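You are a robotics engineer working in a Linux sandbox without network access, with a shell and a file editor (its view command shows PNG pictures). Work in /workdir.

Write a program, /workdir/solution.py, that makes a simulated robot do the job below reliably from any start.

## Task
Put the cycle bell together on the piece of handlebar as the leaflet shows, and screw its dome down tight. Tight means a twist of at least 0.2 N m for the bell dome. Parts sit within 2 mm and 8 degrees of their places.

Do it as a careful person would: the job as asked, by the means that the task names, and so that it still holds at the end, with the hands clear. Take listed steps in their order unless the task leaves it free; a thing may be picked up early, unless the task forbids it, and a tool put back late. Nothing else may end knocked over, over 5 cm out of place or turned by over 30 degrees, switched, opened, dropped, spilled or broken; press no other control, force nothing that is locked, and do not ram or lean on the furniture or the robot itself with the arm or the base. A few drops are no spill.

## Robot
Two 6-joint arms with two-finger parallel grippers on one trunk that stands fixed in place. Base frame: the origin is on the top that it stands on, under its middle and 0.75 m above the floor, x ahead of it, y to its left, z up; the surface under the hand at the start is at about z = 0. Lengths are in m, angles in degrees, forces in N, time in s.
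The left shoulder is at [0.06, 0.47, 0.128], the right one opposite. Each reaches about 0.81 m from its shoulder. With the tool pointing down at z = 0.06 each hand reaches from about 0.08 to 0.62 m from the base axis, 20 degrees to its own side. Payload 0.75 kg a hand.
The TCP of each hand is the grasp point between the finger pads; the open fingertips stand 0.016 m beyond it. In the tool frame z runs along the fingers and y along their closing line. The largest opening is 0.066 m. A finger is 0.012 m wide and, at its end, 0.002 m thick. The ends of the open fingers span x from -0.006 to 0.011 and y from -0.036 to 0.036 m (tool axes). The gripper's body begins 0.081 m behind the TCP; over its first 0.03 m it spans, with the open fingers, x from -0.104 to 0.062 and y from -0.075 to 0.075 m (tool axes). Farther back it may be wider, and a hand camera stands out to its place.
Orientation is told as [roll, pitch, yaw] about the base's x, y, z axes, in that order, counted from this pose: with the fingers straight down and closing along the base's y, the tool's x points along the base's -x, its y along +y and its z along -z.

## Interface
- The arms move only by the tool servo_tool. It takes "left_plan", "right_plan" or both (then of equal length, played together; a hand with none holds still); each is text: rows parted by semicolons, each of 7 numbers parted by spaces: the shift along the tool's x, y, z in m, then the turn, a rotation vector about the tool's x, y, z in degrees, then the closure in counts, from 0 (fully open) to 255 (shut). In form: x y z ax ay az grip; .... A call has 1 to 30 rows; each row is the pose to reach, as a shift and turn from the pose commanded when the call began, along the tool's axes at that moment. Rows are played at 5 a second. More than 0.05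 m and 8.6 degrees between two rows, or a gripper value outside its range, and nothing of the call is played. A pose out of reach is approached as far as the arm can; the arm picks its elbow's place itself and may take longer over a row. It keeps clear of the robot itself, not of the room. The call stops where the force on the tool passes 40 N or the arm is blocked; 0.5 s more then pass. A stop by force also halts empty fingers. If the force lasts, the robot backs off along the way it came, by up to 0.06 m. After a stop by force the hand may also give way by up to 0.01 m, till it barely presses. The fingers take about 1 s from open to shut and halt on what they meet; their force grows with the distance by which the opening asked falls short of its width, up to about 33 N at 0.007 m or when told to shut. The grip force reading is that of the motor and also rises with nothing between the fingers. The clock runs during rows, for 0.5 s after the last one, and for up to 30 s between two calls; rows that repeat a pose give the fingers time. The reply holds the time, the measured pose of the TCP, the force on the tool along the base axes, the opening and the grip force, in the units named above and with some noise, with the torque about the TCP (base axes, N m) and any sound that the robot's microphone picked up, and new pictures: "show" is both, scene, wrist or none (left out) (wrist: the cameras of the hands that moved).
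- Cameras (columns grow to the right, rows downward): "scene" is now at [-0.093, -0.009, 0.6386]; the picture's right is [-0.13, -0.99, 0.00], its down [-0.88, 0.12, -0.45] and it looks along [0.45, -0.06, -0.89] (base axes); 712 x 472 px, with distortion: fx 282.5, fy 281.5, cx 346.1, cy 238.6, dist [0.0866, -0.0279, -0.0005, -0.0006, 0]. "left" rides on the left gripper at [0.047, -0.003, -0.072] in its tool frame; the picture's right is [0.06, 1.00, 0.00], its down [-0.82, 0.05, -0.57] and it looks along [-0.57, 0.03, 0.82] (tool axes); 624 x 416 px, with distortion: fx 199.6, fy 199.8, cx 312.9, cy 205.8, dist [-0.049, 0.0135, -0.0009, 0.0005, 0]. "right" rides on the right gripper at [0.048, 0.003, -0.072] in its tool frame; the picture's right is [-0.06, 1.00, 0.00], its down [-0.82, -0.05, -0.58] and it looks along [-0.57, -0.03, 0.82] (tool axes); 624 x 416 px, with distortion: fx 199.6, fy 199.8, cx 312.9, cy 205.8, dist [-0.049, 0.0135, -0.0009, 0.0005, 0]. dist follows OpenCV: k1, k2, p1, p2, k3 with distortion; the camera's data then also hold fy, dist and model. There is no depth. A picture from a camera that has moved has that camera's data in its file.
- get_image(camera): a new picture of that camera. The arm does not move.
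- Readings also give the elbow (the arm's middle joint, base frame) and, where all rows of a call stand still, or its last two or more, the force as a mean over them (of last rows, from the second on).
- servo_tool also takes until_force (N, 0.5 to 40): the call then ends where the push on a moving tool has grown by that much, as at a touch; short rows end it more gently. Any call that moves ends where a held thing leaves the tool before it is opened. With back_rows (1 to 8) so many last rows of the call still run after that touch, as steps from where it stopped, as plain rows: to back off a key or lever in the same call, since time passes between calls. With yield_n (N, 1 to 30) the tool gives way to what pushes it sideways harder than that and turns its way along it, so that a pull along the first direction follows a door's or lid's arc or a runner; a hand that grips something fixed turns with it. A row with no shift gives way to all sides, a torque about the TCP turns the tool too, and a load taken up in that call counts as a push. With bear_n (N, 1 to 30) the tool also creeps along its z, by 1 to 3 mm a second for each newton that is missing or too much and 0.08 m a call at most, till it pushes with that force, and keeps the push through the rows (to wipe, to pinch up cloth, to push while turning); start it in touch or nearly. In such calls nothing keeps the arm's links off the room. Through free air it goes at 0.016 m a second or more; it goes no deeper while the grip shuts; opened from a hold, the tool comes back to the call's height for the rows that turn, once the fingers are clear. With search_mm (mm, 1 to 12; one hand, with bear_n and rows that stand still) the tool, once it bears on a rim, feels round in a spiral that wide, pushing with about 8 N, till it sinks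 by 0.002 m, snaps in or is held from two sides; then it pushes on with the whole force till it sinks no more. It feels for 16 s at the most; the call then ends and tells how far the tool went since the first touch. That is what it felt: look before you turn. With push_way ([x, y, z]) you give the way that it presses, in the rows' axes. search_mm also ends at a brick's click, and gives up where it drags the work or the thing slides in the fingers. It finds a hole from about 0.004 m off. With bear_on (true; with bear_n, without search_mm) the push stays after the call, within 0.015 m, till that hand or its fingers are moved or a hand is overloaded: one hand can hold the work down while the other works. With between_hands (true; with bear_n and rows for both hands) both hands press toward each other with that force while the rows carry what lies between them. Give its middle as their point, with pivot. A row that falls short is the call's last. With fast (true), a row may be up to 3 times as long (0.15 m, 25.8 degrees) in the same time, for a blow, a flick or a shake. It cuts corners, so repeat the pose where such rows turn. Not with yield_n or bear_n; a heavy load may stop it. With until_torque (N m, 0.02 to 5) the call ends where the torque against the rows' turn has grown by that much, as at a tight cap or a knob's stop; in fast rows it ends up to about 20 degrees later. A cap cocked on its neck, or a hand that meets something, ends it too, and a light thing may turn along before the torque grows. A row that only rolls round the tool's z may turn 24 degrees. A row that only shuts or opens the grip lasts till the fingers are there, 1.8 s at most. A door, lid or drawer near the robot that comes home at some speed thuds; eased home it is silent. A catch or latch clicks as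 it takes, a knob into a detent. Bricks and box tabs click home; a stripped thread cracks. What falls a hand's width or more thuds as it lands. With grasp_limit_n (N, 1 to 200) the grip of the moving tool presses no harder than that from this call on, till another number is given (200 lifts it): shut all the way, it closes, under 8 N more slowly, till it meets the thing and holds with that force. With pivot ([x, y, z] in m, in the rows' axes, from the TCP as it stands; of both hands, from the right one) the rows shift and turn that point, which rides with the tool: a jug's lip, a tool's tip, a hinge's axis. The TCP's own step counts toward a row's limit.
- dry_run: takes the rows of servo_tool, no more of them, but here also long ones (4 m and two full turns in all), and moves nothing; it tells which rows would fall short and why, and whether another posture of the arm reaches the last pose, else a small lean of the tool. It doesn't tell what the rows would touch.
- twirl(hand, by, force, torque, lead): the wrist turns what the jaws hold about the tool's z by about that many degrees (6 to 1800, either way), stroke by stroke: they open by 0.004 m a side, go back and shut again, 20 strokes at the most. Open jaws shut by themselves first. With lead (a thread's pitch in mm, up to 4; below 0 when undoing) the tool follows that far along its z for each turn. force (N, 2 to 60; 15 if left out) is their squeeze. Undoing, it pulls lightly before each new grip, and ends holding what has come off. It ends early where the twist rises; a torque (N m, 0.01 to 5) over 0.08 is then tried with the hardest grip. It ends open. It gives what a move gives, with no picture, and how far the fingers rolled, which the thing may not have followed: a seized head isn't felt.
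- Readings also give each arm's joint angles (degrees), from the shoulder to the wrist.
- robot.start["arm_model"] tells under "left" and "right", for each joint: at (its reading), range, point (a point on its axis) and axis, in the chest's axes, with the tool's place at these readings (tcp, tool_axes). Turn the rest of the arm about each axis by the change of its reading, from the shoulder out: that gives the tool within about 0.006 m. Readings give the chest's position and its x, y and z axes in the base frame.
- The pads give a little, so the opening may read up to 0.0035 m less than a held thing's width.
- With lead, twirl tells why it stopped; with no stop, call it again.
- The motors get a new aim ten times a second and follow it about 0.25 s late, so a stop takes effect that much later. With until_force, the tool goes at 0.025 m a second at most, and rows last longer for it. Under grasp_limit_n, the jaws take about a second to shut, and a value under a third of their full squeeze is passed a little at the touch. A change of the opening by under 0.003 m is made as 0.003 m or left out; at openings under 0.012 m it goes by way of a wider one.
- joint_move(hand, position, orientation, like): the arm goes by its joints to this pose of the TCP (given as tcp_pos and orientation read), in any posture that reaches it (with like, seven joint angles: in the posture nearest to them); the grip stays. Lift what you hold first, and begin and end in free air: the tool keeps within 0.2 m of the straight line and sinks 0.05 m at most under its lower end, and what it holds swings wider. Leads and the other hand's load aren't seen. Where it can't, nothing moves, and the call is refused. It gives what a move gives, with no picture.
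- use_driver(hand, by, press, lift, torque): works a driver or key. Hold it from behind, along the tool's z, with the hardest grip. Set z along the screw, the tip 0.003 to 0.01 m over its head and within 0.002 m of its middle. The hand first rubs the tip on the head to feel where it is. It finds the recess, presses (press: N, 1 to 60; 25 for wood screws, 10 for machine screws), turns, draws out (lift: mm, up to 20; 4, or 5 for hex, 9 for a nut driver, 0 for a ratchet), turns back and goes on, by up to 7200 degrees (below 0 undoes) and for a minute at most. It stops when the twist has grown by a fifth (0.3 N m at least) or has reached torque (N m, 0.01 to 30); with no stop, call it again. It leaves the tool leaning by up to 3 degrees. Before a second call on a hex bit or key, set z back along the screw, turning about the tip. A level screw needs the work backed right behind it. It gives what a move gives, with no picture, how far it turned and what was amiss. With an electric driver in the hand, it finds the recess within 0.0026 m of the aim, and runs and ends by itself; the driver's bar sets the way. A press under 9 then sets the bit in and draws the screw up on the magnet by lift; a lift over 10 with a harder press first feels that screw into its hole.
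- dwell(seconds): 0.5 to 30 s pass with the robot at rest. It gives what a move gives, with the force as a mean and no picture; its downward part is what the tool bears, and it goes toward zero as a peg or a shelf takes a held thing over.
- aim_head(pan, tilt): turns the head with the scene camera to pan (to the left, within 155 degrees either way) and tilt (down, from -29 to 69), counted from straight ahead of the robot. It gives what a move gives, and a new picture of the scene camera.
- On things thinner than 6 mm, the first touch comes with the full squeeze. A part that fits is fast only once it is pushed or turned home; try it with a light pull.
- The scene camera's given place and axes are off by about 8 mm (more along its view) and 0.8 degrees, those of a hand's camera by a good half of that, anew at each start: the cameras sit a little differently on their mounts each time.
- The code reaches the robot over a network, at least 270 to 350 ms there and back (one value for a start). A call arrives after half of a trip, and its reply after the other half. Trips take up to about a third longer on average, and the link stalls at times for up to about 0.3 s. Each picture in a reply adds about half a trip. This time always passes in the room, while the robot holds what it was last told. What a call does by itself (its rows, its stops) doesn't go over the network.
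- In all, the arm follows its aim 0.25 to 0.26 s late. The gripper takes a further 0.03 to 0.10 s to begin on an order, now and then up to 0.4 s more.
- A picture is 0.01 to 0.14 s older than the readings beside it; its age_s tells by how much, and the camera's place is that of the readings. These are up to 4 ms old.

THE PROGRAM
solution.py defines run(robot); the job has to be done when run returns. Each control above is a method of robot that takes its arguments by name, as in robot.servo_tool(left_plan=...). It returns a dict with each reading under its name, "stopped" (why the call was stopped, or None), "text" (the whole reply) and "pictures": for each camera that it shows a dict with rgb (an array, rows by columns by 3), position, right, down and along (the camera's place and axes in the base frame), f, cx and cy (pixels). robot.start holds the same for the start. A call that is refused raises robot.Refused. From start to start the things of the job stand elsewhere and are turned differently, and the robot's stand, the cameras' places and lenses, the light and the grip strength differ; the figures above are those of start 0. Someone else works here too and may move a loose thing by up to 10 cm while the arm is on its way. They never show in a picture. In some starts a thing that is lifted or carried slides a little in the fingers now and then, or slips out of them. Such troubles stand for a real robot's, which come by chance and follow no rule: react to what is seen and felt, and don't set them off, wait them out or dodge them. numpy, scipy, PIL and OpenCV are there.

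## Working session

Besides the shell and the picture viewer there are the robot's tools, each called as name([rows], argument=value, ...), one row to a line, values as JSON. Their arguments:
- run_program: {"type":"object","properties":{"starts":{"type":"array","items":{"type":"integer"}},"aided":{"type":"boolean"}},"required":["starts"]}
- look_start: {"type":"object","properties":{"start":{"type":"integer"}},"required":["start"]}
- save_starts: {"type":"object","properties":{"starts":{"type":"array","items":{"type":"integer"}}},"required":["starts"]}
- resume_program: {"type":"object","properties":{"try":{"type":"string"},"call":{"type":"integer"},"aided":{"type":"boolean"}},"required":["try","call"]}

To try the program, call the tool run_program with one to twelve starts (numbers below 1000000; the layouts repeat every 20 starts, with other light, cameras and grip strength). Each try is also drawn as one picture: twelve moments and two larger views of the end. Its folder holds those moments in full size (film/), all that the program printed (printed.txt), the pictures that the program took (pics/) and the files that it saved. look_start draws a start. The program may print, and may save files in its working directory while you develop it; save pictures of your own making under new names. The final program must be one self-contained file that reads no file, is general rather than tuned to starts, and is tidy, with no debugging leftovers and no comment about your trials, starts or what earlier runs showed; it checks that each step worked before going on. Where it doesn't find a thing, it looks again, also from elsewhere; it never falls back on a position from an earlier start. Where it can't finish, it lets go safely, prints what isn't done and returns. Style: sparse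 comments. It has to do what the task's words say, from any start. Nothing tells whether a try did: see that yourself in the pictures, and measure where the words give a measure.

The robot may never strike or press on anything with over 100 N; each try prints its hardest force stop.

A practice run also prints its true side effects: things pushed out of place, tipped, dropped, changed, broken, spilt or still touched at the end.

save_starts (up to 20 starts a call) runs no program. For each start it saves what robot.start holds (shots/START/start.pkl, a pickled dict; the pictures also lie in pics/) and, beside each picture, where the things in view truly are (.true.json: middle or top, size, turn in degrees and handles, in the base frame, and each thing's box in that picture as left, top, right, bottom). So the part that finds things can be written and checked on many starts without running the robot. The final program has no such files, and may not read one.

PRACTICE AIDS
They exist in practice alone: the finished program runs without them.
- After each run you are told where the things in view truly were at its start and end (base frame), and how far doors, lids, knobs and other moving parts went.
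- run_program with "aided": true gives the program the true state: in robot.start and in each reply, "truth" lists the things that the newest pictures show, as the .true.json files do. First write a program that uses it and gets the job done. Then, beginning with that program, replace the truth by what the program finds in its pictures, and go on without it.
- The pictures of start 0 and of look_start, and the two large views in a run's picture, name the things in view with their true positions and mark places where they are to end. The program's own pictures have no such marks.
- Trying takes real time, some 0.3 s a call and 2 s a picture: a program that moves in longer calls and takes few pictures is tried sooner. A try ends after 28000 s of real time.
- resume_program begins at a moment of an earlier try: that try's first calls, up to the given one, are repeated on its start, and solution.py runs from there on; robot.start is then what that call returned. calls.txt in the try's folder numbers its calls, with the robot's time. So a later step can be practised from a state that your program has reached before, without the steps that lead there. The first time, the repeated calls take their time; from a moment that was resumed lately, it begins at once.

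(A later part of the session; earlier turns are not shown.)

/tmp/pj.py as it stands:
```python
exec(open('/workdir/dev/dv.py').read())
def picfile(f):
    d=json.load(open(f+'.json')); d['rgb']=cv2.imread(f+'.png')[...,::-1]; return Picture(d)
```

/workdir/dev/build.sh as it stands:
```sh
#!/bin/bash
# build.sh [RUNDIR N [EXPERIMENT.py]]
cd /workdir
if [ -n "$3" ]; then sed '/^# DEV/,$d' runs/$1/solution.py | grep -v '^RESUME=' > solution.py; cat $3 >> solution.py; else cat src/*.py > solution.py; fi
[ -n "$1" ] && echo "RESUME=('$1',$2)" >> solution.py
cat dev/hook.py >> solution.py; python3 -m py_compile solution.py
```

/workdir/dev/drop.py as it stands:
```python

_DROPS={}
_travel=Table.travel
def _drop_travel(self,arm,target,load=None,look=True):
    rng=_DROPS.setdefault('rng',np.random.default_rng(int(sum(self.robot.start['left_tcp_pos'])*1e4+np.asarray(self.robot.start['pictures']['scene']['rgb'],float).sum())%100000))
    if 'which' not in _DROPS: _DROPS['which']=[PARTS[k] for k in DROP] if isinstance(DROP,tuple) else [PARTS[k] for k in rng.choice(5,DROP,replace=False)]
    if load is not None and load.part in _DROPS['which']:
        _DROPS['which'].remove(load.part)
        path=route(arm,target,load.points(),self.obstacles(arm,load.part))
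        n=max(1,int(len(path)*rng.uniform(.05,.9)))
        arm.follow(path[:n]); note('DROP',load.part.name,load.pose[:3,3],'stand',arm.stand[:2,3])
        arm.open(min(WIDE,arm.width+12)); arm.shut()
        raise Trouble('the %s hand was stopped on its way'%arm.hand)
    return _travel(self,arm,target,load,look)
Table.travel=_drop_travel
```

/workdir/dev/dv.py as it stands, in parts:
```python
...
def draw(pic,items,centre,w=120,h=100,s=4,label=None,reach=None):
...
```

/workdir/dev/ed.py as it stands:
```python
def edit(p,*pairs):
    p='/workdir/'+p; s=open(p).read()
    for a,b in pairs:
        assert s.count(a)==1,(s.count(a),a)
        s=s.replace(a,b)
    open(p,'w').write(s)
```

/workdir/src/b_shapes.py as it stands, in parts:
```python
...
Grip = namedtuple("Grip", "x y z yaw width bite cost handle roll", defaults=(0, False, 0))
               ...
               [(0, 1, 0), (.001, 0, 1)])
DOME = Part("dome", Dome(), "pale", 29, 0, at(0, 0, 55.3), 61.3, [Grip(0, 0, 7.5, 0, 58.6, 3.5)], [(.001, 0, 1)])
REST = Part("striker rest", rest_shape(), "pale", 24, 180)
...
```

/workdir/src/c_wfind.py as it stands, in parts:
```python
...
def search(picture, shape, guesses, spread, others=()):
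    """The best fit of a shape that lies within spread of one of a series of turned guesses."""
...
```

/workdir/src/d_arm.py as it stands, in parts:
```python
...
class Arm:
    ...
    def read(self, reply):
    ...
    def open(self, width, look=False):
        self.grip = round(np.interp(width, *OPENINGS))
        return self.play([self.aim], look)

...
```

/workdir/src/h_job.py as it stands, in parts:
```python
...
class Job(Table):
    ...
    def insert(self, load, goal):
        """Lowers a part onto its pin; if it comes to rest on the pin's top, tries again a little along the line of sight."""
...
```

run_program(starts=[6110,6111,6112,6113,6114,6115,6116,6117,6118,6119])

```text
start 6110: the program ran to its end; ended at 674 s after 250 calls; force stops 0; side effects: none; picture: runs/048_start6110/film.png
truly, at the start (base frame, m): red thumb lever middle [0.188, -0.147, 0.008], turned 41.0 degrees; cream gear wheel middle [0.275, 0.183, 0.005], turned -119.0 degrees; blue gear bridge middle [0.242, -0.107, 0.003], turned -71.0 degrees; bell striker middle [0.284, -0.038, 0.011], turned 38.0 degrees; bell dome middle [0.015, -0.151, 0.015], turned 100.0 degrees; bell leaflet middle [0.449, -0.011, 0.133], turned -90.0 degrees; striker rest middle [0.185, -0.23, 0.01], turned -90.0 degrees
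truly, at the end (base frame, m): red thumb lever middle [0.201, -0.023, 0.054], turned -89.0 degrees; cream gear wheel middle [0.225, -0.035, 0.051], turned -95.0 degrees; blue gear bridge middle [0.215, -0.028, 0.06], turned 145.0 degrees; bell striker middle [0.225, -0.02, 0.06], turned -90.0 degrees; bell dome middle [0.225, -0.02, 0.068], turned 100.0 degrees; scrap tray middle [0.22, 0.52, 0.013], turned -90.0 degrees; striker rest middle [0.185, -0.23, 0.01], turned -90.0 degrees; cracked seal middle [0.315, 0.59, 0.007], turned -90.0 degrees; new seal middle [0.13, 0.6, 0.007], turned -90.0 degrees; pump leaflet middle [0.488, 0.71, 0.133], turned -90.0 degrees; bell leaflet middle [0.449, -0.011, 0.133], turned -90.0 degrees
Trouble: the dome is not properly in the fingers.
The bell is together; its dome took a twist of 0.49 N m.

start 6111: the program ran to its end; ended at 613 s after 236 calls; force stops 0; side effects: none; picture: runs/048_start6111/film.png
truly, at the start (base frame, m): red thumb lever middle [0.261, 0.229, 0.008], turned -62.0 degrees; cream gear wheel middle [0.211, -0.118, 0.005], turned 39.0 degrees; blue gear bridge middle [0.285, -0.017, 0.003], turned -107.0 degrees; bell striker middle [0.172, 0.095, 0.011], turned 82.0 degrees; bell dome middle [0.021, 0.147, 0.015], turned 39.0 degrees; bell leaflet middle [0.463, 0.069, 0.133], turned -94.0 degrees; striker rest middle [0.185, -0.18, 0.01], turned -90.0 degrees; cracked seal middle [0.315, 0.64, 0.007], turned -90.0 degrees; scrap tray middle [0.22, 0.57, 0.013], turned -90.0 degrees; pump leaflet middle [0.488, 0.76, 0.133], turned -90.0 degrees
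truly, at the end (base frame, m): red thumb lever middle [0.201, 0.027, 0.054], turned -90.0 degrees; bell dome middle [0.225, 0.03, 0.068], turned -39.0 degrees; scrap tray middle [0.22, 0.57, 0.013], turned -90.0 degrees; striker rest middle [0.185, -0.18, 0.01], turned -90.0 degrees; bell leaflet middle [0.463, 0.069, 0.133], turned -94.0 degrees; cracked seal middle [0.315, 0.64, 0.007], turned -90.0 degrees; new seal middle [0.13, 0.65, 0.007], turned -90.0 degrees; pump leaflet middle [0.488, 0.76, 0.133], turned -90.0 degrees
Trouble: the thumb lever has moved.
The bell is together; its dome took a twist of 0.45 N m.

start 6112: the program ran to its end; ended at 693 s after 256 calls; force stops 0; side effects: none; picture: runs/048_start6112/film.png
truly, at the start (base frame, m): red thumb lever middle [0.215, -0.029, 0.008], turned 91.0 degrees; cream gear wheel middle [0.39, -0.005, 0.005], turned 101.0 degrees; blue gear bridge middle [0.267, -0.139, 0.003], turned -63.0 degrees; bell striker middle [0.395, -0.084, 0.011], turned -66.0 degrees; bell dome middle [0.402, 0.09, 0.015], turned -25.0 degrees; striker rest middle [0.285, -0.23, 0.01], turned -90.0 degrees; bell leaflet middle [0.589, -0.02, 0.133], turned -90.0 degrees
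truly, at the end (base frame, m): red thumb lever middle [0.301, -0.023, 0.054], turned -88.0 degrees; bell dome middle [0.325, -0.02, 0.068], turned -13.0 degrees; scrap tray middle [0.32, 0.52, 0.013], turned -90.0 degrees; striker rest middle [0.285, -0.23, 0.01], turned -90.0 degrees; cracked seal middle [0.415, 0.59, 0.007], turned -90.0 degrees; new seal middle [0.23, 0.6, 0.007], turned -90.0 degrees; bell leaflet middle [0.589, -0.02, 0.133], turned -90.0 degrees; pump leaflet middle [0.589, 0.71, 0.133], turned -90.0 degrees
Trouble: the thumb lever has moved.
Trouble: the left hand was stopped on its way.
The bell is together; its dome took a twist of 0.55 N m.

start 6113: the program ran to its end; ended at 590 s after 225 calls; force stops 0; side effects: none; picture: runs/048_start6113/film.png
truly, at the start (base frame, m): red thumb lever middle [0.159, 0.106, 0.008], turned 138.0 degrees; cream gear wheel middle [0.444, -0.174, 0.005], turned 77.0 degrees; blue gear bridge middle [0.389, 0.031, 0.003], turned -108.0 degrees; bell striker middle [0.417, 0.166, 0.011], turned -159.0 degrees; bell dome middle [0.255, -0.043, 0.015], turned 49.0 degrees; striker rest middle [0.285, -0.18, 0.01], turned -90.0 degrees; bell leaflet middle [0.591, 0.036, 0.133], turned -88.0 degrees
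truly, at the end (base frame, m): red thumb lever middle [0.301, 0.027, 0.054], turned -90.0 degrees; bell dome middle [0.325, 0.03, 0.068], turned 2.0 degrees; scrap tray middle [0.32, 0.57, 0.013], turned -90.0 degrees; striker rest middle [0.285, -0.18, 0.01], turned -90.0 degrees; cracked seal middle [0.415, 0.64, 0.007], turned -90.0 degrees; new seal middle [0.23, 0.65, 0.007], turned -90.0 degrees; bell leaflet middle [0.591, 0.036, 0.133], turned -88.0 degrees
The bell is together; its dome took a twist of 0.47 N m.

start 6114: the program ran to its end; ended at 584 s after 225 calls; force stops 0; side effects: none; picture: runs/048_start6114/film.png
truly, at the start (base frame, m): red thumb lever middle [0.208, 0.094, 0.008], turned 70.0 degrees; cream gear wheel middle [0.259, -0.054, 0.005], turned -124.0 degrees; blue gear bridge middle [0.365, -0.125, 0.003], turned -66.0 degrees; bell striker middle [0.277, 0.08, 0.011], turned -120.0 degrees; bell dome middle [0.438, -0.051, 0.015], turned -29.0 degrees; striker rest middle [0.285, -0.28, 0.01], turned -90.0 degrees; bell leaflet middle [0.589, -0.07, 0.133], turned -90.0 degrees; scrap tray middle [0.32, 0.47, 0.013], turned -90.0 degrees
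truly, at the end (base frame, m): red thumb lever middle [0.301, -0.073, 0.054], turned -88.0 degrees; cream gear wheel middle [0.325, -0.085, 0.051], turned 27.0 degrees; blue gear bridge middle [0.316, -0.079, 0.06], turned 146.0 degrees; bell striker middle [0.325, -0.07, 0.06], turned -90.0 degrees; bell dome middle [0.325, -0.07, 0.068], turned -132.0 degrees; scrap tray middle [0.32, 0.47, 0.013], turned -90.0 degrees; striker rest middle [0.285, -0.28, 0.01], turned -90.0 degrees; cracked seal middle [0.415, 0.54, 0.007], turned -90.0 degrees; new seal middle [0.23, 0.55, 0.007], turned -90.0 degrees; pump leaflet middle [0.589, 0.66, 0.133], turned -90.0 degrees; bell leaflet middle [0.589, -0.07, 0.133], turned -90.0 degrees
The bell is together; its dome took a twist of 0.46 N m.

start 6115: the program ran to its end; ended at 580 s after 224 calls; force stops 0; side effects: none; picture: runs/048_start6115/film.png
truly, at the start (base frame, m): red thumb lever middle [0.197, 0.239, 0.008], turned 91.0 degrees; cream gear wheel middle [0.376, 0.108, 0.005], turned -125.0 degrees; blue gear bridge middle [0.302, -0.082, 0.003], turned -53.0 degrees; bell striker middle [0.237, -0.066, 0.011], turned -18.0 degrees; bell dome middle [0.205, 0.065, 0.015], turned -12.0 degrees; striker rest middle [0.285, -0.18, 0.01], turned -90.0 degrees; bell leaflet middle [0.529, 0.094, 0.133], turned -89.0 degrees
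truly, at the end (base frame, m): red thumb lever middle [0.301, 0.027, 0.054], turned -90.0 degrees; bell dome middle [0.325, 0.03, 0.068], turned -14.0 degrees; scrap tray middle [0.32, 0.57, 0.013], turned -90.0 degrees; striker rest middle [0.285, -0.18, 0.01], turned -90.0 degrees; bell leaflet middle [0.529, 0.094, 0.133], turned -89.0 degrees; cracked seal middle [0.415, 0.64, 0.007], turned -90.0 degrees; new seal middle [0.23, 0.65, 0.007], turned -90.0 degrees
The bell is together; its dome took a twist of 0.54 N m.

start 6116: the program ran to its end; ended at 561 s after 219 calls; force stops 0; side effects: none; picture: runs/048_start6116/film.png
truly, at the start (base frame, m): red thumb lever middle [0.506, -0.072, 0.008], turned -60.0 degrees; cream gear wheel middle [0.369, 0.156, 0.005], turned -79.0 degrees; blue gear bridge middle [0.3, -0.229, 0.003], turned -44.0 degrees; bell striker middle [0.168, -0.172, 0.011], turned 10.0 degrees; bell dome middle [0.143, -0.06, 0.015], turned 23.0 degrees; striker rest middle [0.335, -0.33, 0.01], turned -90.0 degrees; bell leaflet middle [0.649, -0.205, 0.133], turned -90.0 degrees
truly, at the end (base frame, m): red thumb lever middle [0.351, -0.123, 0.054], turned -89.0 degrees; cream gear wheel middle [0.375, -0.135, 0.051], turned -6.0 degrees; blue gear bridge middle [0.366, -0.129, 0.06], turned -34.0 degrees; bell dome middle [0.375, -0.12, 0.068], turned -24.0 degrees; scrap tray middle [0.37, 0.42, 0.013], turned -90.0 degrees; striker rest middle [0.335, -0.33, 0.01], turned -90.0 degrees; new seal middle [0.28, 0.5, 0.007], turned -90.0 degrees; cracked seal middle [0.465, 0.49, 0.007], turned -90.0 degrees; bell leaflet middle [0.649, -0.205, 0.133], turned -90.0 degrees; pump leaflet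 middle [0.639, 0.61, 0.133], turned -90.0 degrees
The bell is together; its dome took a twist of 0.60 N m.

start 6117: the program ran to its end; ended at 584 s after 227 calls; force stops 0; side effects: none; picture: runs/048_start6117/film.png
truly, at the start (base frame, m): red thumb lever middle [0.295, 0.053, 0.008], turned 45.0 degrees; cream gear wheel middle [0.402, 0.064, 0.005], turned -6.0 degrees; blue gear bridge middle [0.38, -0.158, 0.003], turned -61.0 degrees; bell striker middle [0.31, 0.123, 0.011], turned -73.0 degrees; bell dome middle [0.265, -0.042, 0.015], turned 156.0 degrees; striker rest middle [0.335, -0.23, 0.01], turned -90.0 degrees; bell leaflet middle [0.595, -0.141, 0.133], turned -102.0 degrees
truly, at the end (base frame, m): red thumb lever middle [0.351, -0.023, 0.054], turned -88.0 degrees; cream gear wheel middle [0.375, -0.035, 0.051], turned 26.0 degrees; blue gear bridge middle [0.365, -0.028, 0.06], turned -34.0 degrees; bell striker middle [0.375, -0.02, 0.06], turned 91.0 degrees; bell dome middle [0.375, -0.02, 0.068], turned 140.0 degrees; striker rest middle [0.335, -0.23, 0.01], turned -90.0 degrees; scrap tray middle [0.37, 0.52, 0.013], turned -90.0 degrees; new seal middle [0.28, 0.6, 0.007], turned -90.0 degrees; cracked seal middle [0.465, 0.59, 0.007], turned -90.0 degrees; bell leaflet middle [0.595, -0.141, 0.133], turned -102.0 degrees
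The bell is together; its dome took a twist of 0.47 N m.

start 6118: the program ran to its end; ended at 625 s after 232 calls; force stops 0; side effects: none; picture: runs/048_start6118/film.png
truly, at the start (base frame, m): red thumb lever middle [0.346, -0.048, 0.008], turned 93.0 degrees; cream gear wheel middle [0.237, -0.126, 0.005], turned 178.0 degrees; blue gear bridge middle [0.215, -0.076, 0.003], turned -42.0 degrees; bell striker middle [0.166, 0.066, 0.011], turned 144.0 degrees; bell dome middle [0.092, -0.154, 0.015], turned 158.0 degrees; bell leaflet middle [0.498, 0.048, 0.133], turned -95.0 degrees; striker rest middle [0.235, -0.18, 0.01], turned -90.0 degrees
truly, at the end (base frame, m): red thumb lever middle [0.251, 0.027, 0.054], turned -88.0 degrees; cream gear wheel middle [0.275, 0.015, 0.051], turned 43.0 degrees; blue gear bridge middle [0.266, 0.022, 0.06], turned -34.0 degrees; bell dome middle [0.275, 0.03, 0.068], turned 161.0 degrees; scrap tray middle [0.27, 0.57, 0.013], turned -90.0 degrees; striker rest middle [0.235, -0.18, 0.01], turned -90.0 degrees; cracked seal middle [0.365, 0.64, 0.007], turned -90.0 degrees; bell leaflet middle [0.498, 0.048, 0.133], turned -95.0 degrees; new seal middle [0.18, 0.65, 0.007], turned -90.0 degrees
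The bell is together; its dome took a twist of 0.61 N m.

start 6119: the program ran to its end; ended at 652 s after 242 calls; force stops 0; side effects: none; picture: runs/048_start6119/film.png
truly, at the start (base frame, m): red thumb lever middle [0.316, 0.211, 0.008], turned -61.0 degrees; cream gear wheel middle [0.063, 0.082, 0.005], turned -28.0 degrees; blue gear bridge middle [0.217, -0.094, 0.003], turned -45.0 degrees; bell striker middle [0.37, -0.142, 0.011], turned 34.0 degrees; bell dome middle [0.164, 0.213, 0.015], turned 149.0 degrees; bell leaflet middle [0.467, 0.108, 0.133], turned -92.0 degrees; striker rest middle [0.185, -0.18, 0.01], turned -90.0 degrees
truly, at the end (base frame, m): red thumb lever middle [0.201, 0.027, 0.054], turned -88.0 degrees; bell dome middle [0.225, 0.03, 0.068], turned 141.0 degrees; scrap tray middle [0.22, 0.57, 0.013], turned -90.0 degrees; striker rest middle [0.185, -0.18, 0.01], turned -90.0 degrees; cracked seal middle [0.315, 0.64, 0.007], turned -90.0 degrees; bell leaflet middle [0.467, 0.108, 0.133], turned -92.0 degrees; new seal middle [0.13, 0.65, 0.007], turned -90.0 degrees; pump leaflet middle [0.489, 0.76, 0.133], turned -90.0 degrees
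Trouble: the striker has moved.
The bell is together; its dome took a twist of 0.51 N m.
```

```bash
cd /workdir; cat > /tmp/s10.py <<'E'
exec(open('/tmp/pj.py').read())
import os
SX=[375,375,325,275,375,325,275,375,375,375,225,225,325,325,325,325,375,375,275,225]
SY=[-20,30,30,-20,30,30,-70,30,30,-20,-20,30,-20,30,-70,30,-120,-20,30,30]
ims=[]
for d in sorted(glob.glob('runs/04[78]_*')):
    n=int(d.split('start')[1]); k=n%20
    fs=sorted(glob.glob(d+'/pics/*.png')); sc=[i for i,f in enumerate(fs) if 'scene' in f]
    i=sc[-2 if n in (5006,6110) else -1]-1
    p=picfile(fs[i][:-4]); ims.append(draw(p,[],(SX[k],SY[k],55),135,125,2,'%d %s'%(n,os.path.basename(fs[i])[:3])))
    if n in (5006,6110,6112): print(n,[os.path.basename(fs[j])[:3] for j in sc])
cv2.imwrite('/tmp/s3.png',np.vstack([np.hstack(ims[i:i+5]) for i in range(0,20,5)])[...,::-1])
E
python3 /tmp/s10.py
```

```text
5006 ['000', '003', '004', '032', '096', '126', '152', '181', '196']
6110 ['000', '003', '004', '058', '100', '132', '160', '180']
6112 ['000', '003', '004', '030', '070', '102', '134', '159', '186']
```

View /tmp/s3.png

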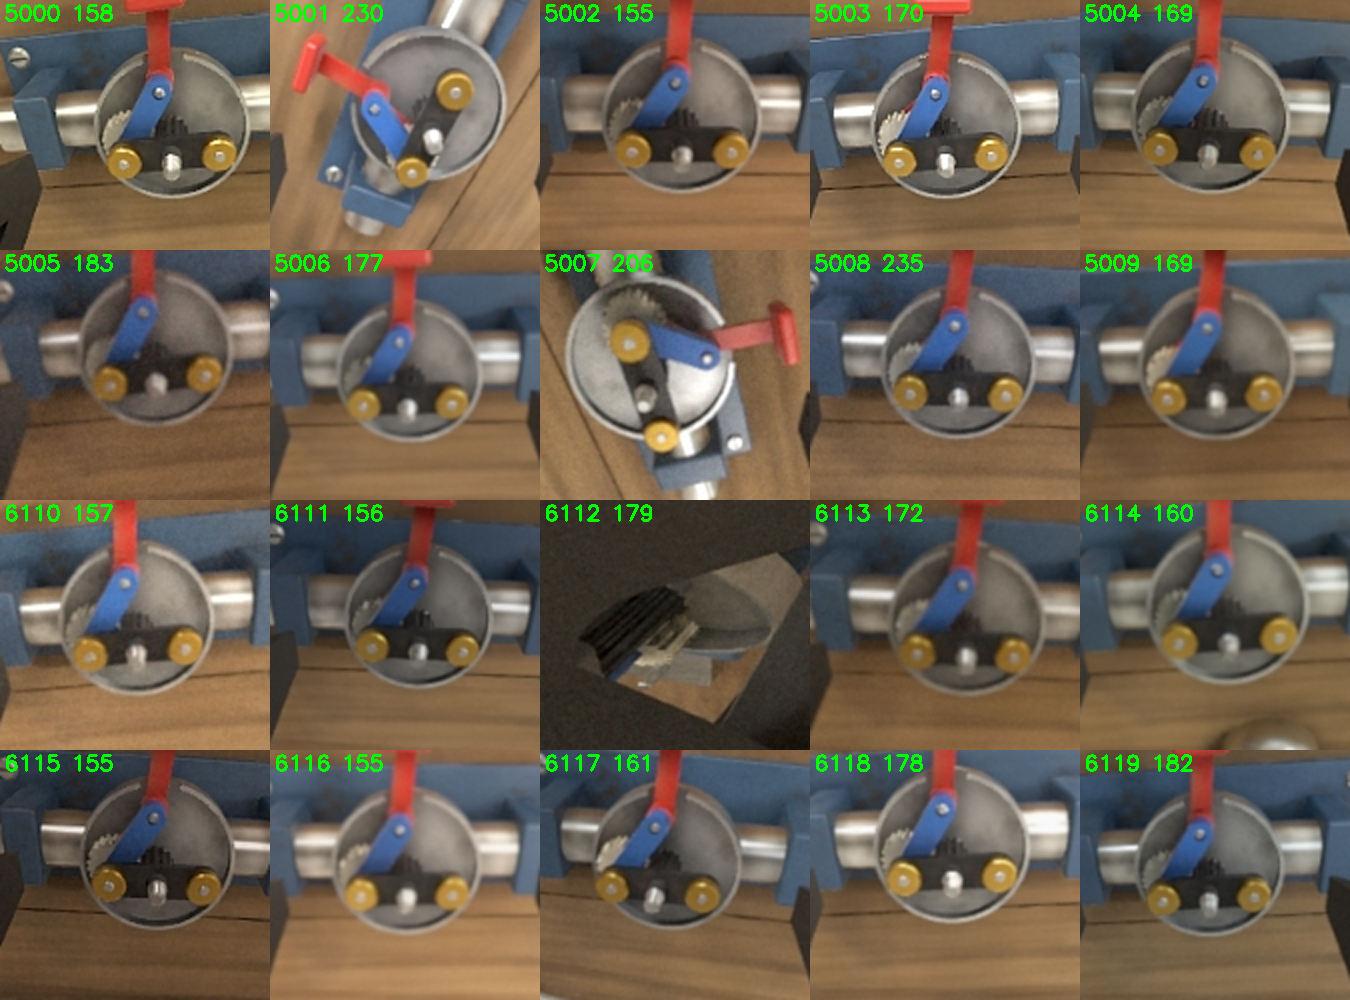

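```bash
cd /workdir; cat > /tmp/s11.py <<'E'
import glob,os,cv2,numpy as np
rows=[]
for d,a,b in (('047_start5006',182,202),('048_start6110',161,186),('048_start6112',150,192)):
    fs=[f for f in sorted(glob.glob(f'runs/{d}/pics/*.png')) if a<=int(os.path.basename(f)[:3])<=b]
    print(d,[os.path.basename(f)[:5] for f in fs])
    j=[i for i,f in enumerate(fs) if 'scene' in f][-1]
    sel=fs[j-3:j]+fs[j+1:j+2]
    if '6112' in d: sel=[fs[[i for i,f in enumerate(fs) if 'scene' in f][0]-1]]+fs[j-2:j]+fs[j+1:j+2]
    ims=[cv2.putText(cv2.resize(cv2.imread(f),(348,232),interpolation=cv2.INTER_AREA),d[-4:]+' '+os.path.basename(f)[:5],(4,16),0,.5,(0,255,0),1) for f in sel]
    rows.append(np.hstack(ims))
cv2.imwrite('/tmp/s3.png',np.vstack(rows))
E
python3 /tmp/s11.py
```

```text
047_start5006 ['183_r', '185_r', '186_r', '189_r', '190_r', '196_s', '198_r', '200_r', '201_r', '202_r']
048_start6110 ['164_r', '167_r', '168_r', '171_r', '172_r', '180_s', '184_r', '185_r']
048_start6112 ['150_r', '155_r', '159_s', '160_l', '161_l', '162_l', '164_l', '165_l', '168_l', '169_l', '171_l', '174_l', '175_l', '178_l', '179_l', '186_s', '188_l', '189_l', '190_l']
```

View /tmp/s3.png

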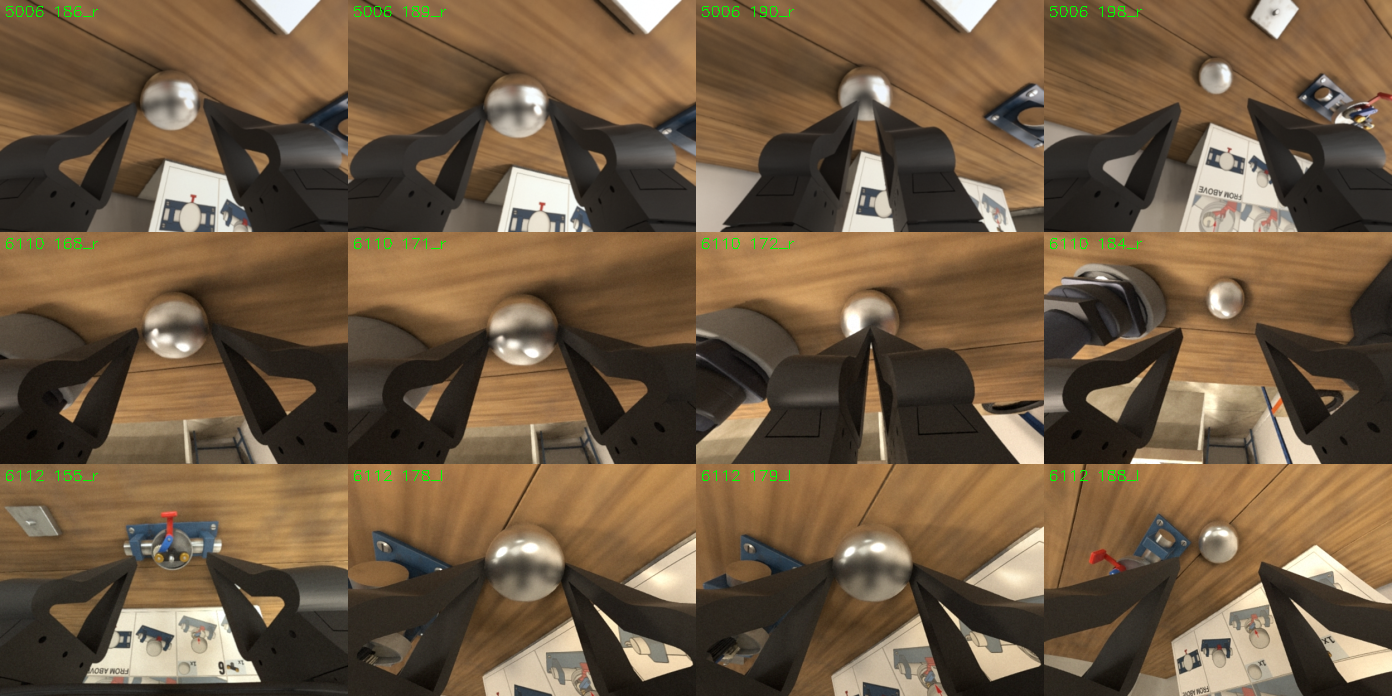

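```bash
cd /workdir; cat > /tmp/h2.py <<'E'
import glob,re,collections,pickle,numpy as np
C=collections.Counter(); S=collections.defaultdict(list); M=[]
for d in sorted(glob.glob('runs/0*')):
    try: notes=open(d+'/notes.txt').read()
    except: continue
    if int(d[5:8])<17: continue
    part=None; drop=False; picked=None
    for x in notes.splitlines():
        if '===== assemble' in x: part=x.split('assemble ')[1]; drop=False; picked=None
        if 'DROP' in x: drop=True
        m=re.search(r'width ([\d.]+) ([\d.]+) miss \[([^]]*)\]',x)
        if m and part:
            C[part]+=1; picked=(m[1],m[2],m[3])
            if part=='dome': M.append([float(m[1]),float(m[2]),*map(float,m[3].split())])
        if 'TROUBLE' in x and picked and not drop and re.search('not properly|stopped on its way|slipped',x): S[part].append((d[5:],x[:60],picked))
print(C)
for k in S:
    print(k,len(S[k]))
    for v in S[k][-6:]: print('   ',v)
M=np.array(M); print(np.percentile(M,[1,10,50,90,99],axis=0).round(1))
E
python3 /tmp/h2.py; for r in 047_start5006 048_start6110; do ls runs/$r; done | tr '\n' ' '
```

```text
Counter({'thumb lever': 209, 'gear bridge': 170, 'striker': 140, 'gear wheel': 136, 'dome': 135})
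dome 7
    ('024_start200', '[215] TROUBLE the left hand was stopped on its way', ('58.10', '33.00', '-0.6  -0.09  0.22'))
    ('025_start216', '[347] TROUBLE the dome is not properly in the fingers', ('56.70', '29.50', '-0.17 -0.02 -0.73'))
    ('025_start216', '[368] TROUBLE the right hand was stopped on its way', ('58.30', '29.40', '-0.3  -0.   -1.13'))
    ('025_start224', '[330] TROUBLE the dome is not properly in the fingers', ('56.90', '24.70', '-0.58  0.79 -0.35'))
    ('038_start370', '[193] TROUBLE the right hand was stopped on its way', ('57.70', '33.00', '-0.06  0.07 -0.19'))
    ('045_start524', '[274] TROUBLE the right hand was stopped on its way', ('57.50', '32.60', ' 0.13 -0.01 -0.26'))
[[56.7 20.  -2.  -0.2 -4.3]
 [57.  21.6 -1.1 -0.  -2. ]
 [57.8 31.8 -0.2  0.  -0.7]
 [58.3 33.1  1.1  0.1  0.4]
 [58.5 33.4  2.4  0.5  1.9]]
calls.txt film film.png pics printed.txt solution.py calls.txt film film.png pics printed.txt solution.py 
```

```bash
cd /workdir; cat > /tmp/h3.py <<'E'
import glob,re,collections,pickle,numpy as np
S=collections.defaultdict(list); D=[]
for d in sorted(glob.glob('runs/0*')):
    try: notes=open(d+'/notes.txt').read()
    except: continue
    if int(d[5:8])<24: continue
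    part=None; n=None; tot=None
    for x in notes.splitlines():
        if '===== assemble' in x: part=x.split('assemble ')[1]; n=None
        m=re.search(r'width ([\d.]+) ([\d.]+) miss \[([^]]*)\]',x)
        if m:
            n=0
            if part=='dome': D.append([float(m[1]),float(m[2]),*map(float,m[3].split())])
        m=re.search(r'held \[([^]]*)\] ([\d.]+) loose \[([^]]*)\] ([\d.]+)',x)
        if m and n is not None:
            n+=1
            if n==2 and float(m[4])>.4: S[part].append(np.array(m[3].split(),float))
for k in S:
    A=np.array(S[k]); big=A[np.linalg.norm(A[:,:3],axis=1)>1.3]
    print(k,len(A),len(big),'x,z,ry:',[(round(a[0],1),round(a[2],1),round(a[4])) for a in big.tolist()[:12]])
D=np.array(D)
for lo,hi in ((-9,-2.5),(-2.5,-1.5),(-1.5,-.5),(-.5,.5),(.5,9)):
    s=D[(D[:,4]>lo)&(D[:,4]<=hi)]; print(lo,hi,len(s),(s[:,0]+(s[:,1]-27)*.06).mean().round(2),s[:,0].std().round(2))
print(np.polyfit(D[:,1],D[:,0],1))
E
python3 /tmp/h3.py; for r in 038_start370:193 045_start524:274 024_start200:215; do grep -B7 "^\[${r#*:}\] TROUBLE" runs/${r%:*}/notes.txt | cut -c1-170; done
```

```text
thumb lever 148 7 x,z,ry: [(0.2, 1.4, -6), (-0.8, 1.2, 4), (-1.0, -2.5, -1), (-0.8, 1.4, -1), (-0.4, 1.6, -2), (1.3, -1.3, -1), (1.2, 0.6, -12)]
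gear wheel 82 8 x,z,ry: [(-0.7, 1.2, -1), (-0.2, 1.6, 6), (-0.2, 1.8, -1), (-1.3, 1.2, 1), (-0.0, 1.9, 1), (0.4, 1.4, 1), (0.5, 3.3, 1), (0.3, 2.2, 1)]
gear bridge 105 14 x,z,ry: [(1.0, 1.2, 5), (-1.0, 1.8, 8), (-0.7, 1.3, 5), (0.4, -1.2, 0), (-1.0, 2.2, 7), (1.2, 0.9, -1), (-0.6, 1.2, 1), (1.4, 0.9, 4), (2.1, 1.7, -4), (-0.6, 1.4, 2), (-0.7, 1.3, 4), (-0.8, 1.2, 0)]
striker 81 5 x,z,ry: [(-1.7, 0.0, 0), (0.6, -1.4, -2), (-2.3, -0.9, 13), (-1.6, 0.7, 0), (1.4, 0.2, 1)]
dome 80 7 x,z,ry: [(0.6, 3.4, 8), (-1.6, 0.1, -3), (-0.5, -1.4, 4), (3.7, -2.8, -2), (0.4, 1.4, -3), (0.1, -1.6, 4), (-3.6, -0.2, 17)]
None 19 7 x,z,ry: [(0.3, 2.0, -4), (1.0, 1.1, 0), (1.3, -1.1, 5), (0.1, 2.5, -5), (0.8, -3.8, 4), (0.2, 1.9, -4), (-0.2, 1.8, -3)]
-9 -2.5 6 57.4 0.42
-2.5 -1.5 11 57.5 0.5
-1.5 -0.5 42 57.89 0.45
-0.5 0.5 36 57.91 0.52
0.5 9 13 57.97 0.48
[-1.36542091e-02  5.80993953e+01]
[187]   refit [ 0.35  0.09 -0.1 ] 0.11 0.74 at [ 122.47 -100.75   -0.31]
[188]   refit [ 0.18 -0.02  0.3 ] -1.04 0.84 at [ 122.65 -100.78   -0.01]
[189]   at [-0.21 -0.21  0.12] [0.2, 0.6, 1.9]
[191]    held [ 0.19  0.06 -0.09  0.09 -0.68 -0.39] 0.89 loose [ 0.19  0.07 -0.04 -0.05 -1.45  1.05] 0.90
[191]   width 57.70 33.00 miss [-0.06  0.07 -0.19]
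[192]    held [-0.08 -0.01  0.81  0.09  0.53  0.11] 0.66 loose [ 0.08  0.02  1.2  -0.12  4.48  1.31] 0.78
[193] STOPPED stopped in row 10 (right hand): the held thing left the tool; the commanded pose is now the measured one
[193] TROUBLE the right hand was stopped on its way
[268]   refit [ 0.63  1.54 -0.87] 162.41 0.95 at [276.4  -73.32  28.42]
[269]   refit [ 0.3  -0.21 -0.29] 4.27 0.95 at [276.7  -73.53  28.13]
[270]   at [ 0.6  0.3 -0.3] [2.3, 10.0, -1.8]
[272]    held [ 0.16 -0.01 -0.11 -0.09 -0.03 -0.69] 0.99 loose [ 0.18 -0.01 -0.12 -0.03 -0.14 -0.84] 0.99
[272]   width 57.50 32.60 miss [ 0.13 -0.01 -0.26]
[273]    held [-0.05 -0.01  0.17  0.    0.23 -0.07] 0.94 loose [ 0.29 -0.09  2.05  0.07 -4.02 -0.22] 0.98
[274] STOPPED stopped in row 8 (right hand): the held thing left the tool; the commanded pose is now the measured one
[274] TROUBLE the right hand was stopped on its way
[208]   refit [ 0.1  -0.11 -0.63] 0.69 0.68 at [332.5  144.97   0.57]
[209]   at [-0.74 -1.19  0.22] [3.0, -3.5, -0.5]
[210]   at [0.56 0.81 0.24] [4.1, -4.0, -0.9]
[212]    held [-0.06 -0.09 -0.    0.    0.05  0.29] 0.67 loose [-0.04 -0.04 -0.08 -0.    1.27  3.3 ] 0.69
[212]   width 58.10 33.00 miss [-0.6  -0.09  0.22]
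[213]    held [-0.15 -0.02  0.32  0.03  0.2   0.03] 0.53 loose [-2.19  0.19  1.33  0.3  14.69  4.12] 0.63
[215] STOPPED stopped in row 6 (left hand): the held thing left the tool; the commanded pose is now the measured one
[215] TROUBLE the left hand was stopped on its way
```

```bash
cd /workdir; python3 - <<'E'
import sys; sys.path.insert(0,'dev')
from ed import edit
edit('src/b_shapes.py',("[Grip(0, 0, 7.5, 0, 58.6, 3.5)]","[Grip(0, 0, 5, 0, 58.6, 3.4)]"))
E
OMP_NUM_THREADS=1 timeout 550 python3 /tmp/p.py 2>&1 | awk -F'|' '{printf "%s;", $NF}'; dev/build.sh
```

```text
[276, 30, 210, 115, 30]; L1.0 g0 l-12 5s; L0.0 g0 l0 5s; R0.4 g0 l0 6s; R0.0 g0 l0 7s; L0.0 g0 l0 5s; L0.0 g0 l0 8s; R0.0 g0 l0 6s; L0.0 g0 l0 6s; L0.0 g0 l0 7s; R0.0 g0 l0 5s; R0.2 g0 l0 7s; L0.2 g0 l0 7s; L1.0 g0 l0 7s; L0.1 g0 l0 8s; R0.2 g0 l0 8s; L0.0 g0 l0 7s; R0.0 g0 l0 5s; R0.0 g0 l0 7s; R1.0 g0 l0 10s; L0.0 g0 l0 9s;
```

run_program(starts=[5006,6110,6112,370], aided=true)

```text
start 5006: the program ran to its end; ended at 520 s after 201 calls; force stops 0; side effects: none; picture: runs/049_start5006/film.png
truly, at the start (base frame, m): red thumb lever middle [0.358, -0.091, 0.008], turned -4.0 degrees; cream gear wheel middle [0.149, 0.075, 0.005], turned -156.0 degrees; blue gear bridge middle [0.358, -0.215, 0.003], turned -75.0 degrees; bell striker middle [0.087, -0.058, 0.011], turned -83.0 degrees; bell dome middle [0.347, -0.306, 0.015], turned -140.0 degrees; cracked seal middle [0.365, 0.54, 0.007], turned -90.0 degrees; pump leaflet middle [0.538, 0.66, 0.133], turned -90.0 degrees; scrap tray middle [0.27, 0.47, 0.013], turned -90.0 degrees; striker rest middle [0.235, -0.28, 0.01], turned -90.0 degrees; new seal middle [0.18, 0.55, 0.007], turned -90.0 degrees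; bell leaflet middle [0.533, -0.051, 0.133], turned -87.0 degrees
truly, at the end (base frame, m): red thumb lever middle [0.251, -0.073, 0.054], turned -89.0 degrees; bell dome middle [0.275, -0.07, 0.068], turned -111.0 degrees; scrap tray middle [0.27, 0.47, 0.013], turned -90.0 degrees; striker rest middle [0.235, -0.28, 0.01], turned -90.0 degrees; cracked seal middle [0.365, 0.54, 0.007], turned -90.0 degrees; new seal middle [0.18, 0.55, 0.007], turned -90.0 degrees; pump leaflet middle [0.538, 0.66, 0.133], turned -90.0 degrees; bell leaflet middle [0.533, -0.051, 0.133], turned -87.0 degrees
The bell is together; its dome took a twist of 0.52 N m.
calls 201 pics 86 t 519.9 cpu 46

start 6110: the program ran to its end; ended at 576 s after 222 calls; force stops 0; side effects: none; picture: runs/049_start6110/film.png
truly, at the start (base frame, m): red thumb lever middle [0.188, -0.147, 0.008], turned 41.0 degrees; cream gear wheel middle [0.275, 0.183, 0.005], turned -119.0 degrees; blue gear bridge middle [0.242, -0.107, 0.003], turned -71.0 degrees; bell striker middle [0.284, -0.038, 0.011], turned 38.0 degrees; bell dome middle [0.015, -0.151, 0.015], turned 100.0 degrees; bell leaflet middle [0.449, -0.011, 0.133], turned -90.0 degrees; striker rest middle [0.185, -0.23, 0.01], turned -90.0 degrees
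truly, at the end (base frame, m): red thumb lever middle [0.201, -0.023, 0.054], turned -89.0 degrees; bell dome middle [0.225, -0.02, 0.068], turned -1.0 degrees; scrap tray middle [0.22, 0.52, 0.013], turned -90.0 degrees; cracked seal middle [0.315, 0.59, 0.007], turned -90.0 degrees; striker rest middle [0.185, -0.23, 0.01], turned -90.0 degrees; new seal middle [0.13, 0.6, 0.007], turned -90.0 degrees; pump leaflet middle [0.488, 0.71, 0.133], turned -90.0 degrees; bell leaflet middle [0.449, -0.011, 0.133], turned -90.0 degrees
The bell is together; its dome took a twist of 0.44 N m.
calls 222 pics 90 t 576.0 cpu 52

start 6112: the program ran to its end; ended at 682 s after 244 calls; force stops 0; side effects: none; picture: runs/049_start6112/film.png
truly, at the start (base frame, m): red thumb lever middle [0.215, -0.029, 0.008], turned 91.0 degrees; cream gear wheel middle [0.39, -0.005, 0.005], turned 101.0 degrees; blue gear bridge middle [0.267, -0.139, 0.003], turned -63.0 degrees; bell striker middle [0.395, -0.084, 0.011], turned -66.0 degrees; bell dome middle [0.402, 0.09, 0.015], turned -25.0 degrees; striker rest middle [0.285, -0.23, 0.01], turned -90.0 degrees; bell leaflet middle [0.589, -0.02, 0.133], turned -90.0 degrees
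truly, at the end (base frame, m): red thumb lever middle [0.301, -0.023, 0.054], turned -92.0 degrees; cream gear wheel middle [0.325, -0.034, 0.051], turned 5.0 degrees; blue gear bridge middle [0.316, -0.028, 0.06], turned -35.0 degrees; bell striker middle [0.325, -0.02, 0.06], turned -90.0 degrees; bell dome middle [0.325, -0.02, 0.068], turned -42.0 degrees; scrap tray middle [0.32, 0.52, 0.013], turned -90.0 degrees; striker rest middle [0.285, -0.23, 0.01], turned -90.0 degrees; cracked seal middle [0.415, 0.59, 0.007], turned -90.0 degrees; new seal middle [0.23, 0.6, 0.007], turned -90.0 degrees; bell leaflet middle [0.589, -0.02, 0.133], turned -90.0 degrees; pump leaflet middle [0.589, 0.71, 0.133], turned -90.0 degrees
Trouble: the left hand was stopped on its way.
The bell is together; its dome took a twist of 0.44 N m.
calls 244 pics 105 t 682.1 cpu 72

start 370: the program ran to its end; ended at 703 s after 255 calls; force stops 0; side effects: none; picture: runs/049_start370/film.png
truly, at the start (base frame, m): red thumb lever middle [0.188, -0.147, 0.008], turned 41.0 degrees; cream gear wheel middle [0.275, 0.183, 0.005], turned -119.0 degrees; blue gear bridge middle [0.242, -0.107, 0.003], turned -71.0 degrees; bell striker middle [0.284, -0.038, 0.011], turned 38.0 degrees; bell dome middle [0.015, -0.151, 0.015], turned 100.0 degrees; bell leaflet middle [0.449, -0.011, 0.133], turned -90.0 degrees; striker rest middle [0.185, -0.23, 0.01], turned -90.0 degrees
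truly, at the end (base frame, m): red thumb lever middle [0.201, -0.023, 0.054], turned -92.0 degrees; bell dome middle [0.225, -0.02, 0.068], turned -19.0 degrees; scrap tray middle [0.22, 0.52, 0.013], turned -90.0 degrees; striker rest middle [0.185, -0.23, 0.01], turned -90.0 degrees; cracked seal middle [0.315, 0.59, 0.007], turned -90.0 degrees; new seal middle [0.13, 0.6, 0.007], turned -90.0 degrees; pump leaflet middle [0.488, 0.71, 0.133], turned -90.0 degrees; bell leaflet middle [0.449, -0.011, 0.133], turned -90.0 degrees
Trouble: the thumb lever has moved.
The bell is together; its dome took a twist of 0.50 N m.
calls 255 pics 103 t 702.8 cpu 62
```

```bash
cd /workdir; python3 dev/check.py 049; for d in runs/049_*; do echo $d; awk '/assemble dome/{f=1} /===== screw/{f=0} f' $d/notes.txt | grep "width\|held\|TROUBLE\|NOT IN" | cut -c1-130 | head -7; done
```

```text
049_start370 |lev 0.0 -2 t3 @41 |gea 1.0 +0 t0 @76 |bri 0.9 +0 t2 @102 |str 0.0 +0 t0 @146 |dom 0.0 +0 t0 @178 F13 [0.55] SLID:1 STRAIGHTEN:1 TROUBLE:1
049_start5006 |lev 0.0 +1 t3 @32 |gea 0.0 +0 t2 @61 |bri 0.9 +0 t2 @82 |str 0.0 -1 t0 @113 |dom 0.0 +0 t0 @137 F17 [0.57] SLID:1
049_start6110 |lev 0.0 +1 t3 @32 |gea 0.0 +0 t0 @63 |bri 0.9 +0 t2 @88 |str 0.0 +0 t0 @115 |dom 0.0 +0 t0 @143 F18 [0.51] SLID:1
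049_start6112 |lev 0.0 -2 t3 @34 |gea 1.0 +0 t0 @60 |bri 0.9 +0 t2 @82 |str 0.0 +0 t0 @106 |dom 0.0 +0 t0 @175 F16 [0.5] SLID:1 TROUBLE:1 STOPPED:2 examined:2
runs/049_start370
[167]    held [-0.12  0.22  0.25 -0.62  0.8   0.05] 0.77 loose [-0.07  0.2  -0.05 -0.48  3.21  0.09] 0.83
[167]   width 56.70 33.00 miss [0.94 0.22 0.61]
[168]    held [-0.02  0.03  0.28 -0.04  0.16  0.07] 0.73 loose [-0.01  0.04  0.1  -0.13  2.27 -1.67] 0.74
[170]    held [-0.36 -0.14 -0.41  0.27  0.    0.07] 0.64 loose [-0.35 -0.03 -0.76  1.09  1.48 -6.49] 0.66
[171]    held [-0.39 -0.17 -0.37  0.3   0.04 -0.23] 0.54 loose [-0.43 -0.14 -0.73  1.25  3.3  -2.37] 0.63
[172]    held [-0.32 -0.1  -0.47  0.27 -0.06  0.09] 0.50 loose [-0.38  0.   -0.84  1.09  2.72 -3.93] 0.57
[173]    held [-0.33 -0.12 -0.35  0.27 -0.09 -0.1 ] 0.59 loose [-0.31 -0.08 -0.8   1.36  2.18 -4.04] 0.65
runs/049_start5006
[129]    held [-0.36 -0.03 -0.28 -0.38  0.67  0.52] 0.86 loose [-0.33 -0.03 -0.35 -0.29  1.27  1.91] 0.87
[129]   width 57.70 31.90 miss [-1.17 -0.04 -0.43]
[130]    held [ 0.03  0.05 -0.21 -0.03 -0.7   0.16] 0.82 loose [-0.06 -0.    0.03 -0.   -2.64 -2.97] 0.85
[132]    held [ 0.03 -0.13 -0.23  0.21 -0.43 -0.  ] 0.72 loose [ 0.08 -0.08 -0.22  0.85 -1.46  2.73] 0.76
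[133]    held [ 0.02 -0.08 -0.25  0.24 -0.27  0.08] 0.77 loose [ 0.03 -0.05 -0.28  0.88 -0.46  1.58] 0.76
[134]    held [-0.13 -0.09 -0.21  0.1   0.2   0.2 ] 0.61 loose [ 0.01 -0.07 -0.5   0.4   1.51  0.66] 0.66
[135]    held [ 0.02 -0.05 -0.19  0.23 -0.17  0.08] 0.74 loose [ 0.05 -0.02 -0.26  0.88 -0.2   1.62] 0.78
runs/049_start6110
[133]    held [-0.28  0.19  0.15 -0.16  0.88 -0.3 ] 0.78 loose [-0.2   0.18 -0.07 -0.2   2.12 -0.47] 0.85
[133]   width 57.00 32.90 miss [-1.01  0.19 -1.01]
[134]    held [ 0.03 -0.03  0.03 -0.14  0.09  0.28] 0.77 loose [ 0.04  0.01  0.05 -0.36  0.27  2.34] 0.81
[136]    held [ 0.05 -0.16 -0.16  0.27  0.12  0.08] 0.67 loose [ 0.17 -0.12 -0.41  1.09  1.32  2.02] 0.75
[137]    held [ 0.04 -0.22 -0.13  0.2  -0.    0.3 ] 0.63 loose [ 0.09 -0.21 -0.3   0.71  1.5   0.72] 0.68
[138]    held [ 0.06 -0.22 -0.13  0.17 -0.04  0.42] 0.58 loose [ 0.01 -0.2  -0.46  0.64  3.49  0.42] 0.67
[139]    held [ 0.06 -0.14 -0.07  0.26  0.21  0.01] 0.64 loose [ 0.11 -0.11 -0.35  0.95  2.29  2.32] 0.70
runs/049_start6112
[131]    held [ 0.27  0.05 -0.19 -1.04  1.57  0.51] 0.82 loose [ 0.39  0.03 -0.52 -0.87  4.09  0.33] 0.85
[131]   width 57.70 28.00 miss [ 0.7   0.03 -1.15]
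[132]    held [-0.01  0.05 -0.   -0.28 -0.01  0.27] 0.71 loose [-0.06  0.12  0.27 -1.26 -2.6  -0.78] 0.74
[133] STOPPED stopped in row 8 (left hand): the held thing left the tool; the commanded pose is now the measured one
[133] TROUBLE the left hand was stopped on its way
[165]    held [ 0.11 -0.1  -0.01  0.6   0.03 -0.99] 0.84 loose [ 0.13 -0.12 -0.02  0.33  0.24 -2.68] 0.88
[165]   width 58.20 27.70 miss [-1.4  -0.06 -1.03]
```

```bash
cd /workdir; grep "STOPPED" runs/049_start6112/notes.txt | cut -c1-200; awk '/assemble dome/{f=1} /===== screw/{f=0} f' runs/049_start6112/notes.txt | grep -v "held\|sight\|sees" | cut -c1-150 | tail -22;  dev/build.sh; echo "DROP=(4,)" >> solution.py; cat dev/drop.py >> solution.py
```

```text
[133] STOPPED stopped in row 8 (left hand): the held thing left the tool; the commanded pose is now the measured one
[229] STOPPED stopped in row 4 (right hand): the torque grew by the amount asked; the commanded pose is now the measured one
[151]  plan right final 1.46 (0, 0, 5, 0, 58.6, 3.4, 0, False, 0) lean -12 open 65.60 costs 0.96 0.50 [323.01 -18.43]
[156]   refit [-0.95  0.3  -0.73] 0.85 0.85 at [362.88  80.85   0.12]
[157]   refit [-0.2  -0.12  0.17] 0.03 0.86 at [362.68  80.73   0.29]
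[158]   at [0.41 3.22 1.34] [-4.9, -7.9, -1.0]
[159]   at [ 0.37  2.47 -1.18] [5.1, 13.0, 5.0]
[160]   at [-0.88 -1.36 -1.19] [2.1, 5.3, 5.6]
[161]   at [-1.18 -2.17 -1.18] [-5.6, -8.4, -0.8]
[162]   at [ 3.06  0.98 -0.02] [0.0, 0.0, 1.6]
[163]   at [-0.19 -0.46 -1.23] [-3.2, -5.2, -2.0]
[165]   width 58.20 27.70 miss [-1.4  -0.06 -1.03]
[166]    SLID
[167]   offset [-0.57 -2.73 36.42] [-0.03 -0.82  0.04] over entry 30.42 [-0.9, -0.1, 0.0]
[168]   offset [-1.38 -2.13 10.45] [0.07 0.43 0.45] over entry 4.45 [0.4, -1.7, 1.5]
[169]   offset [ 0.11 -0.86  6.36] [-0.1   0.46 -0.87] over entry 0.36 [-0.9, -1.3, 0.4]
[170]   offset [-0.32  0.08  5.11] [-0.05  0.08  0.59] over entry -0.89 [3.8, 6.4, 0.0]
[171]   offset [-1.69 -1.64  6.14] [-0.06  0.8   0.14] over entry 0.14 [2.3, 4.7, -1.5]
[172]   offset [-0.29 -0.75  7.58] [ 0.09  0.31 -0.66] over entry 1.58 [2.7, 4.0, -1.4]
[173]   offset [0.47 0.35 8.05] [ 0.05 -0.43 -0.34] over entry 2.05 [4.4, 7.1, -0.5]
[174]   offset [ 0.05 -0.02  4.75] [-0.03 -0.88  0.75] over entry -1.25 [-2.4, -5.7, 3.0]
[175]   offset [-0.18 -0.69  0.9 ] [-0.03  0.82 -0.1 ] over entry -5.10 [-4.1, -7.5, 3.3]
[180]   RESULT dome [-0.59  0.13  1.38] [0.3  0.36 0.41] 0.91 120.00
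[180]   RESULT thumb lever [-0.23  0.12 -0.01] [ 0.07 -0.03 -3.1 ] 0.73 60.57
```

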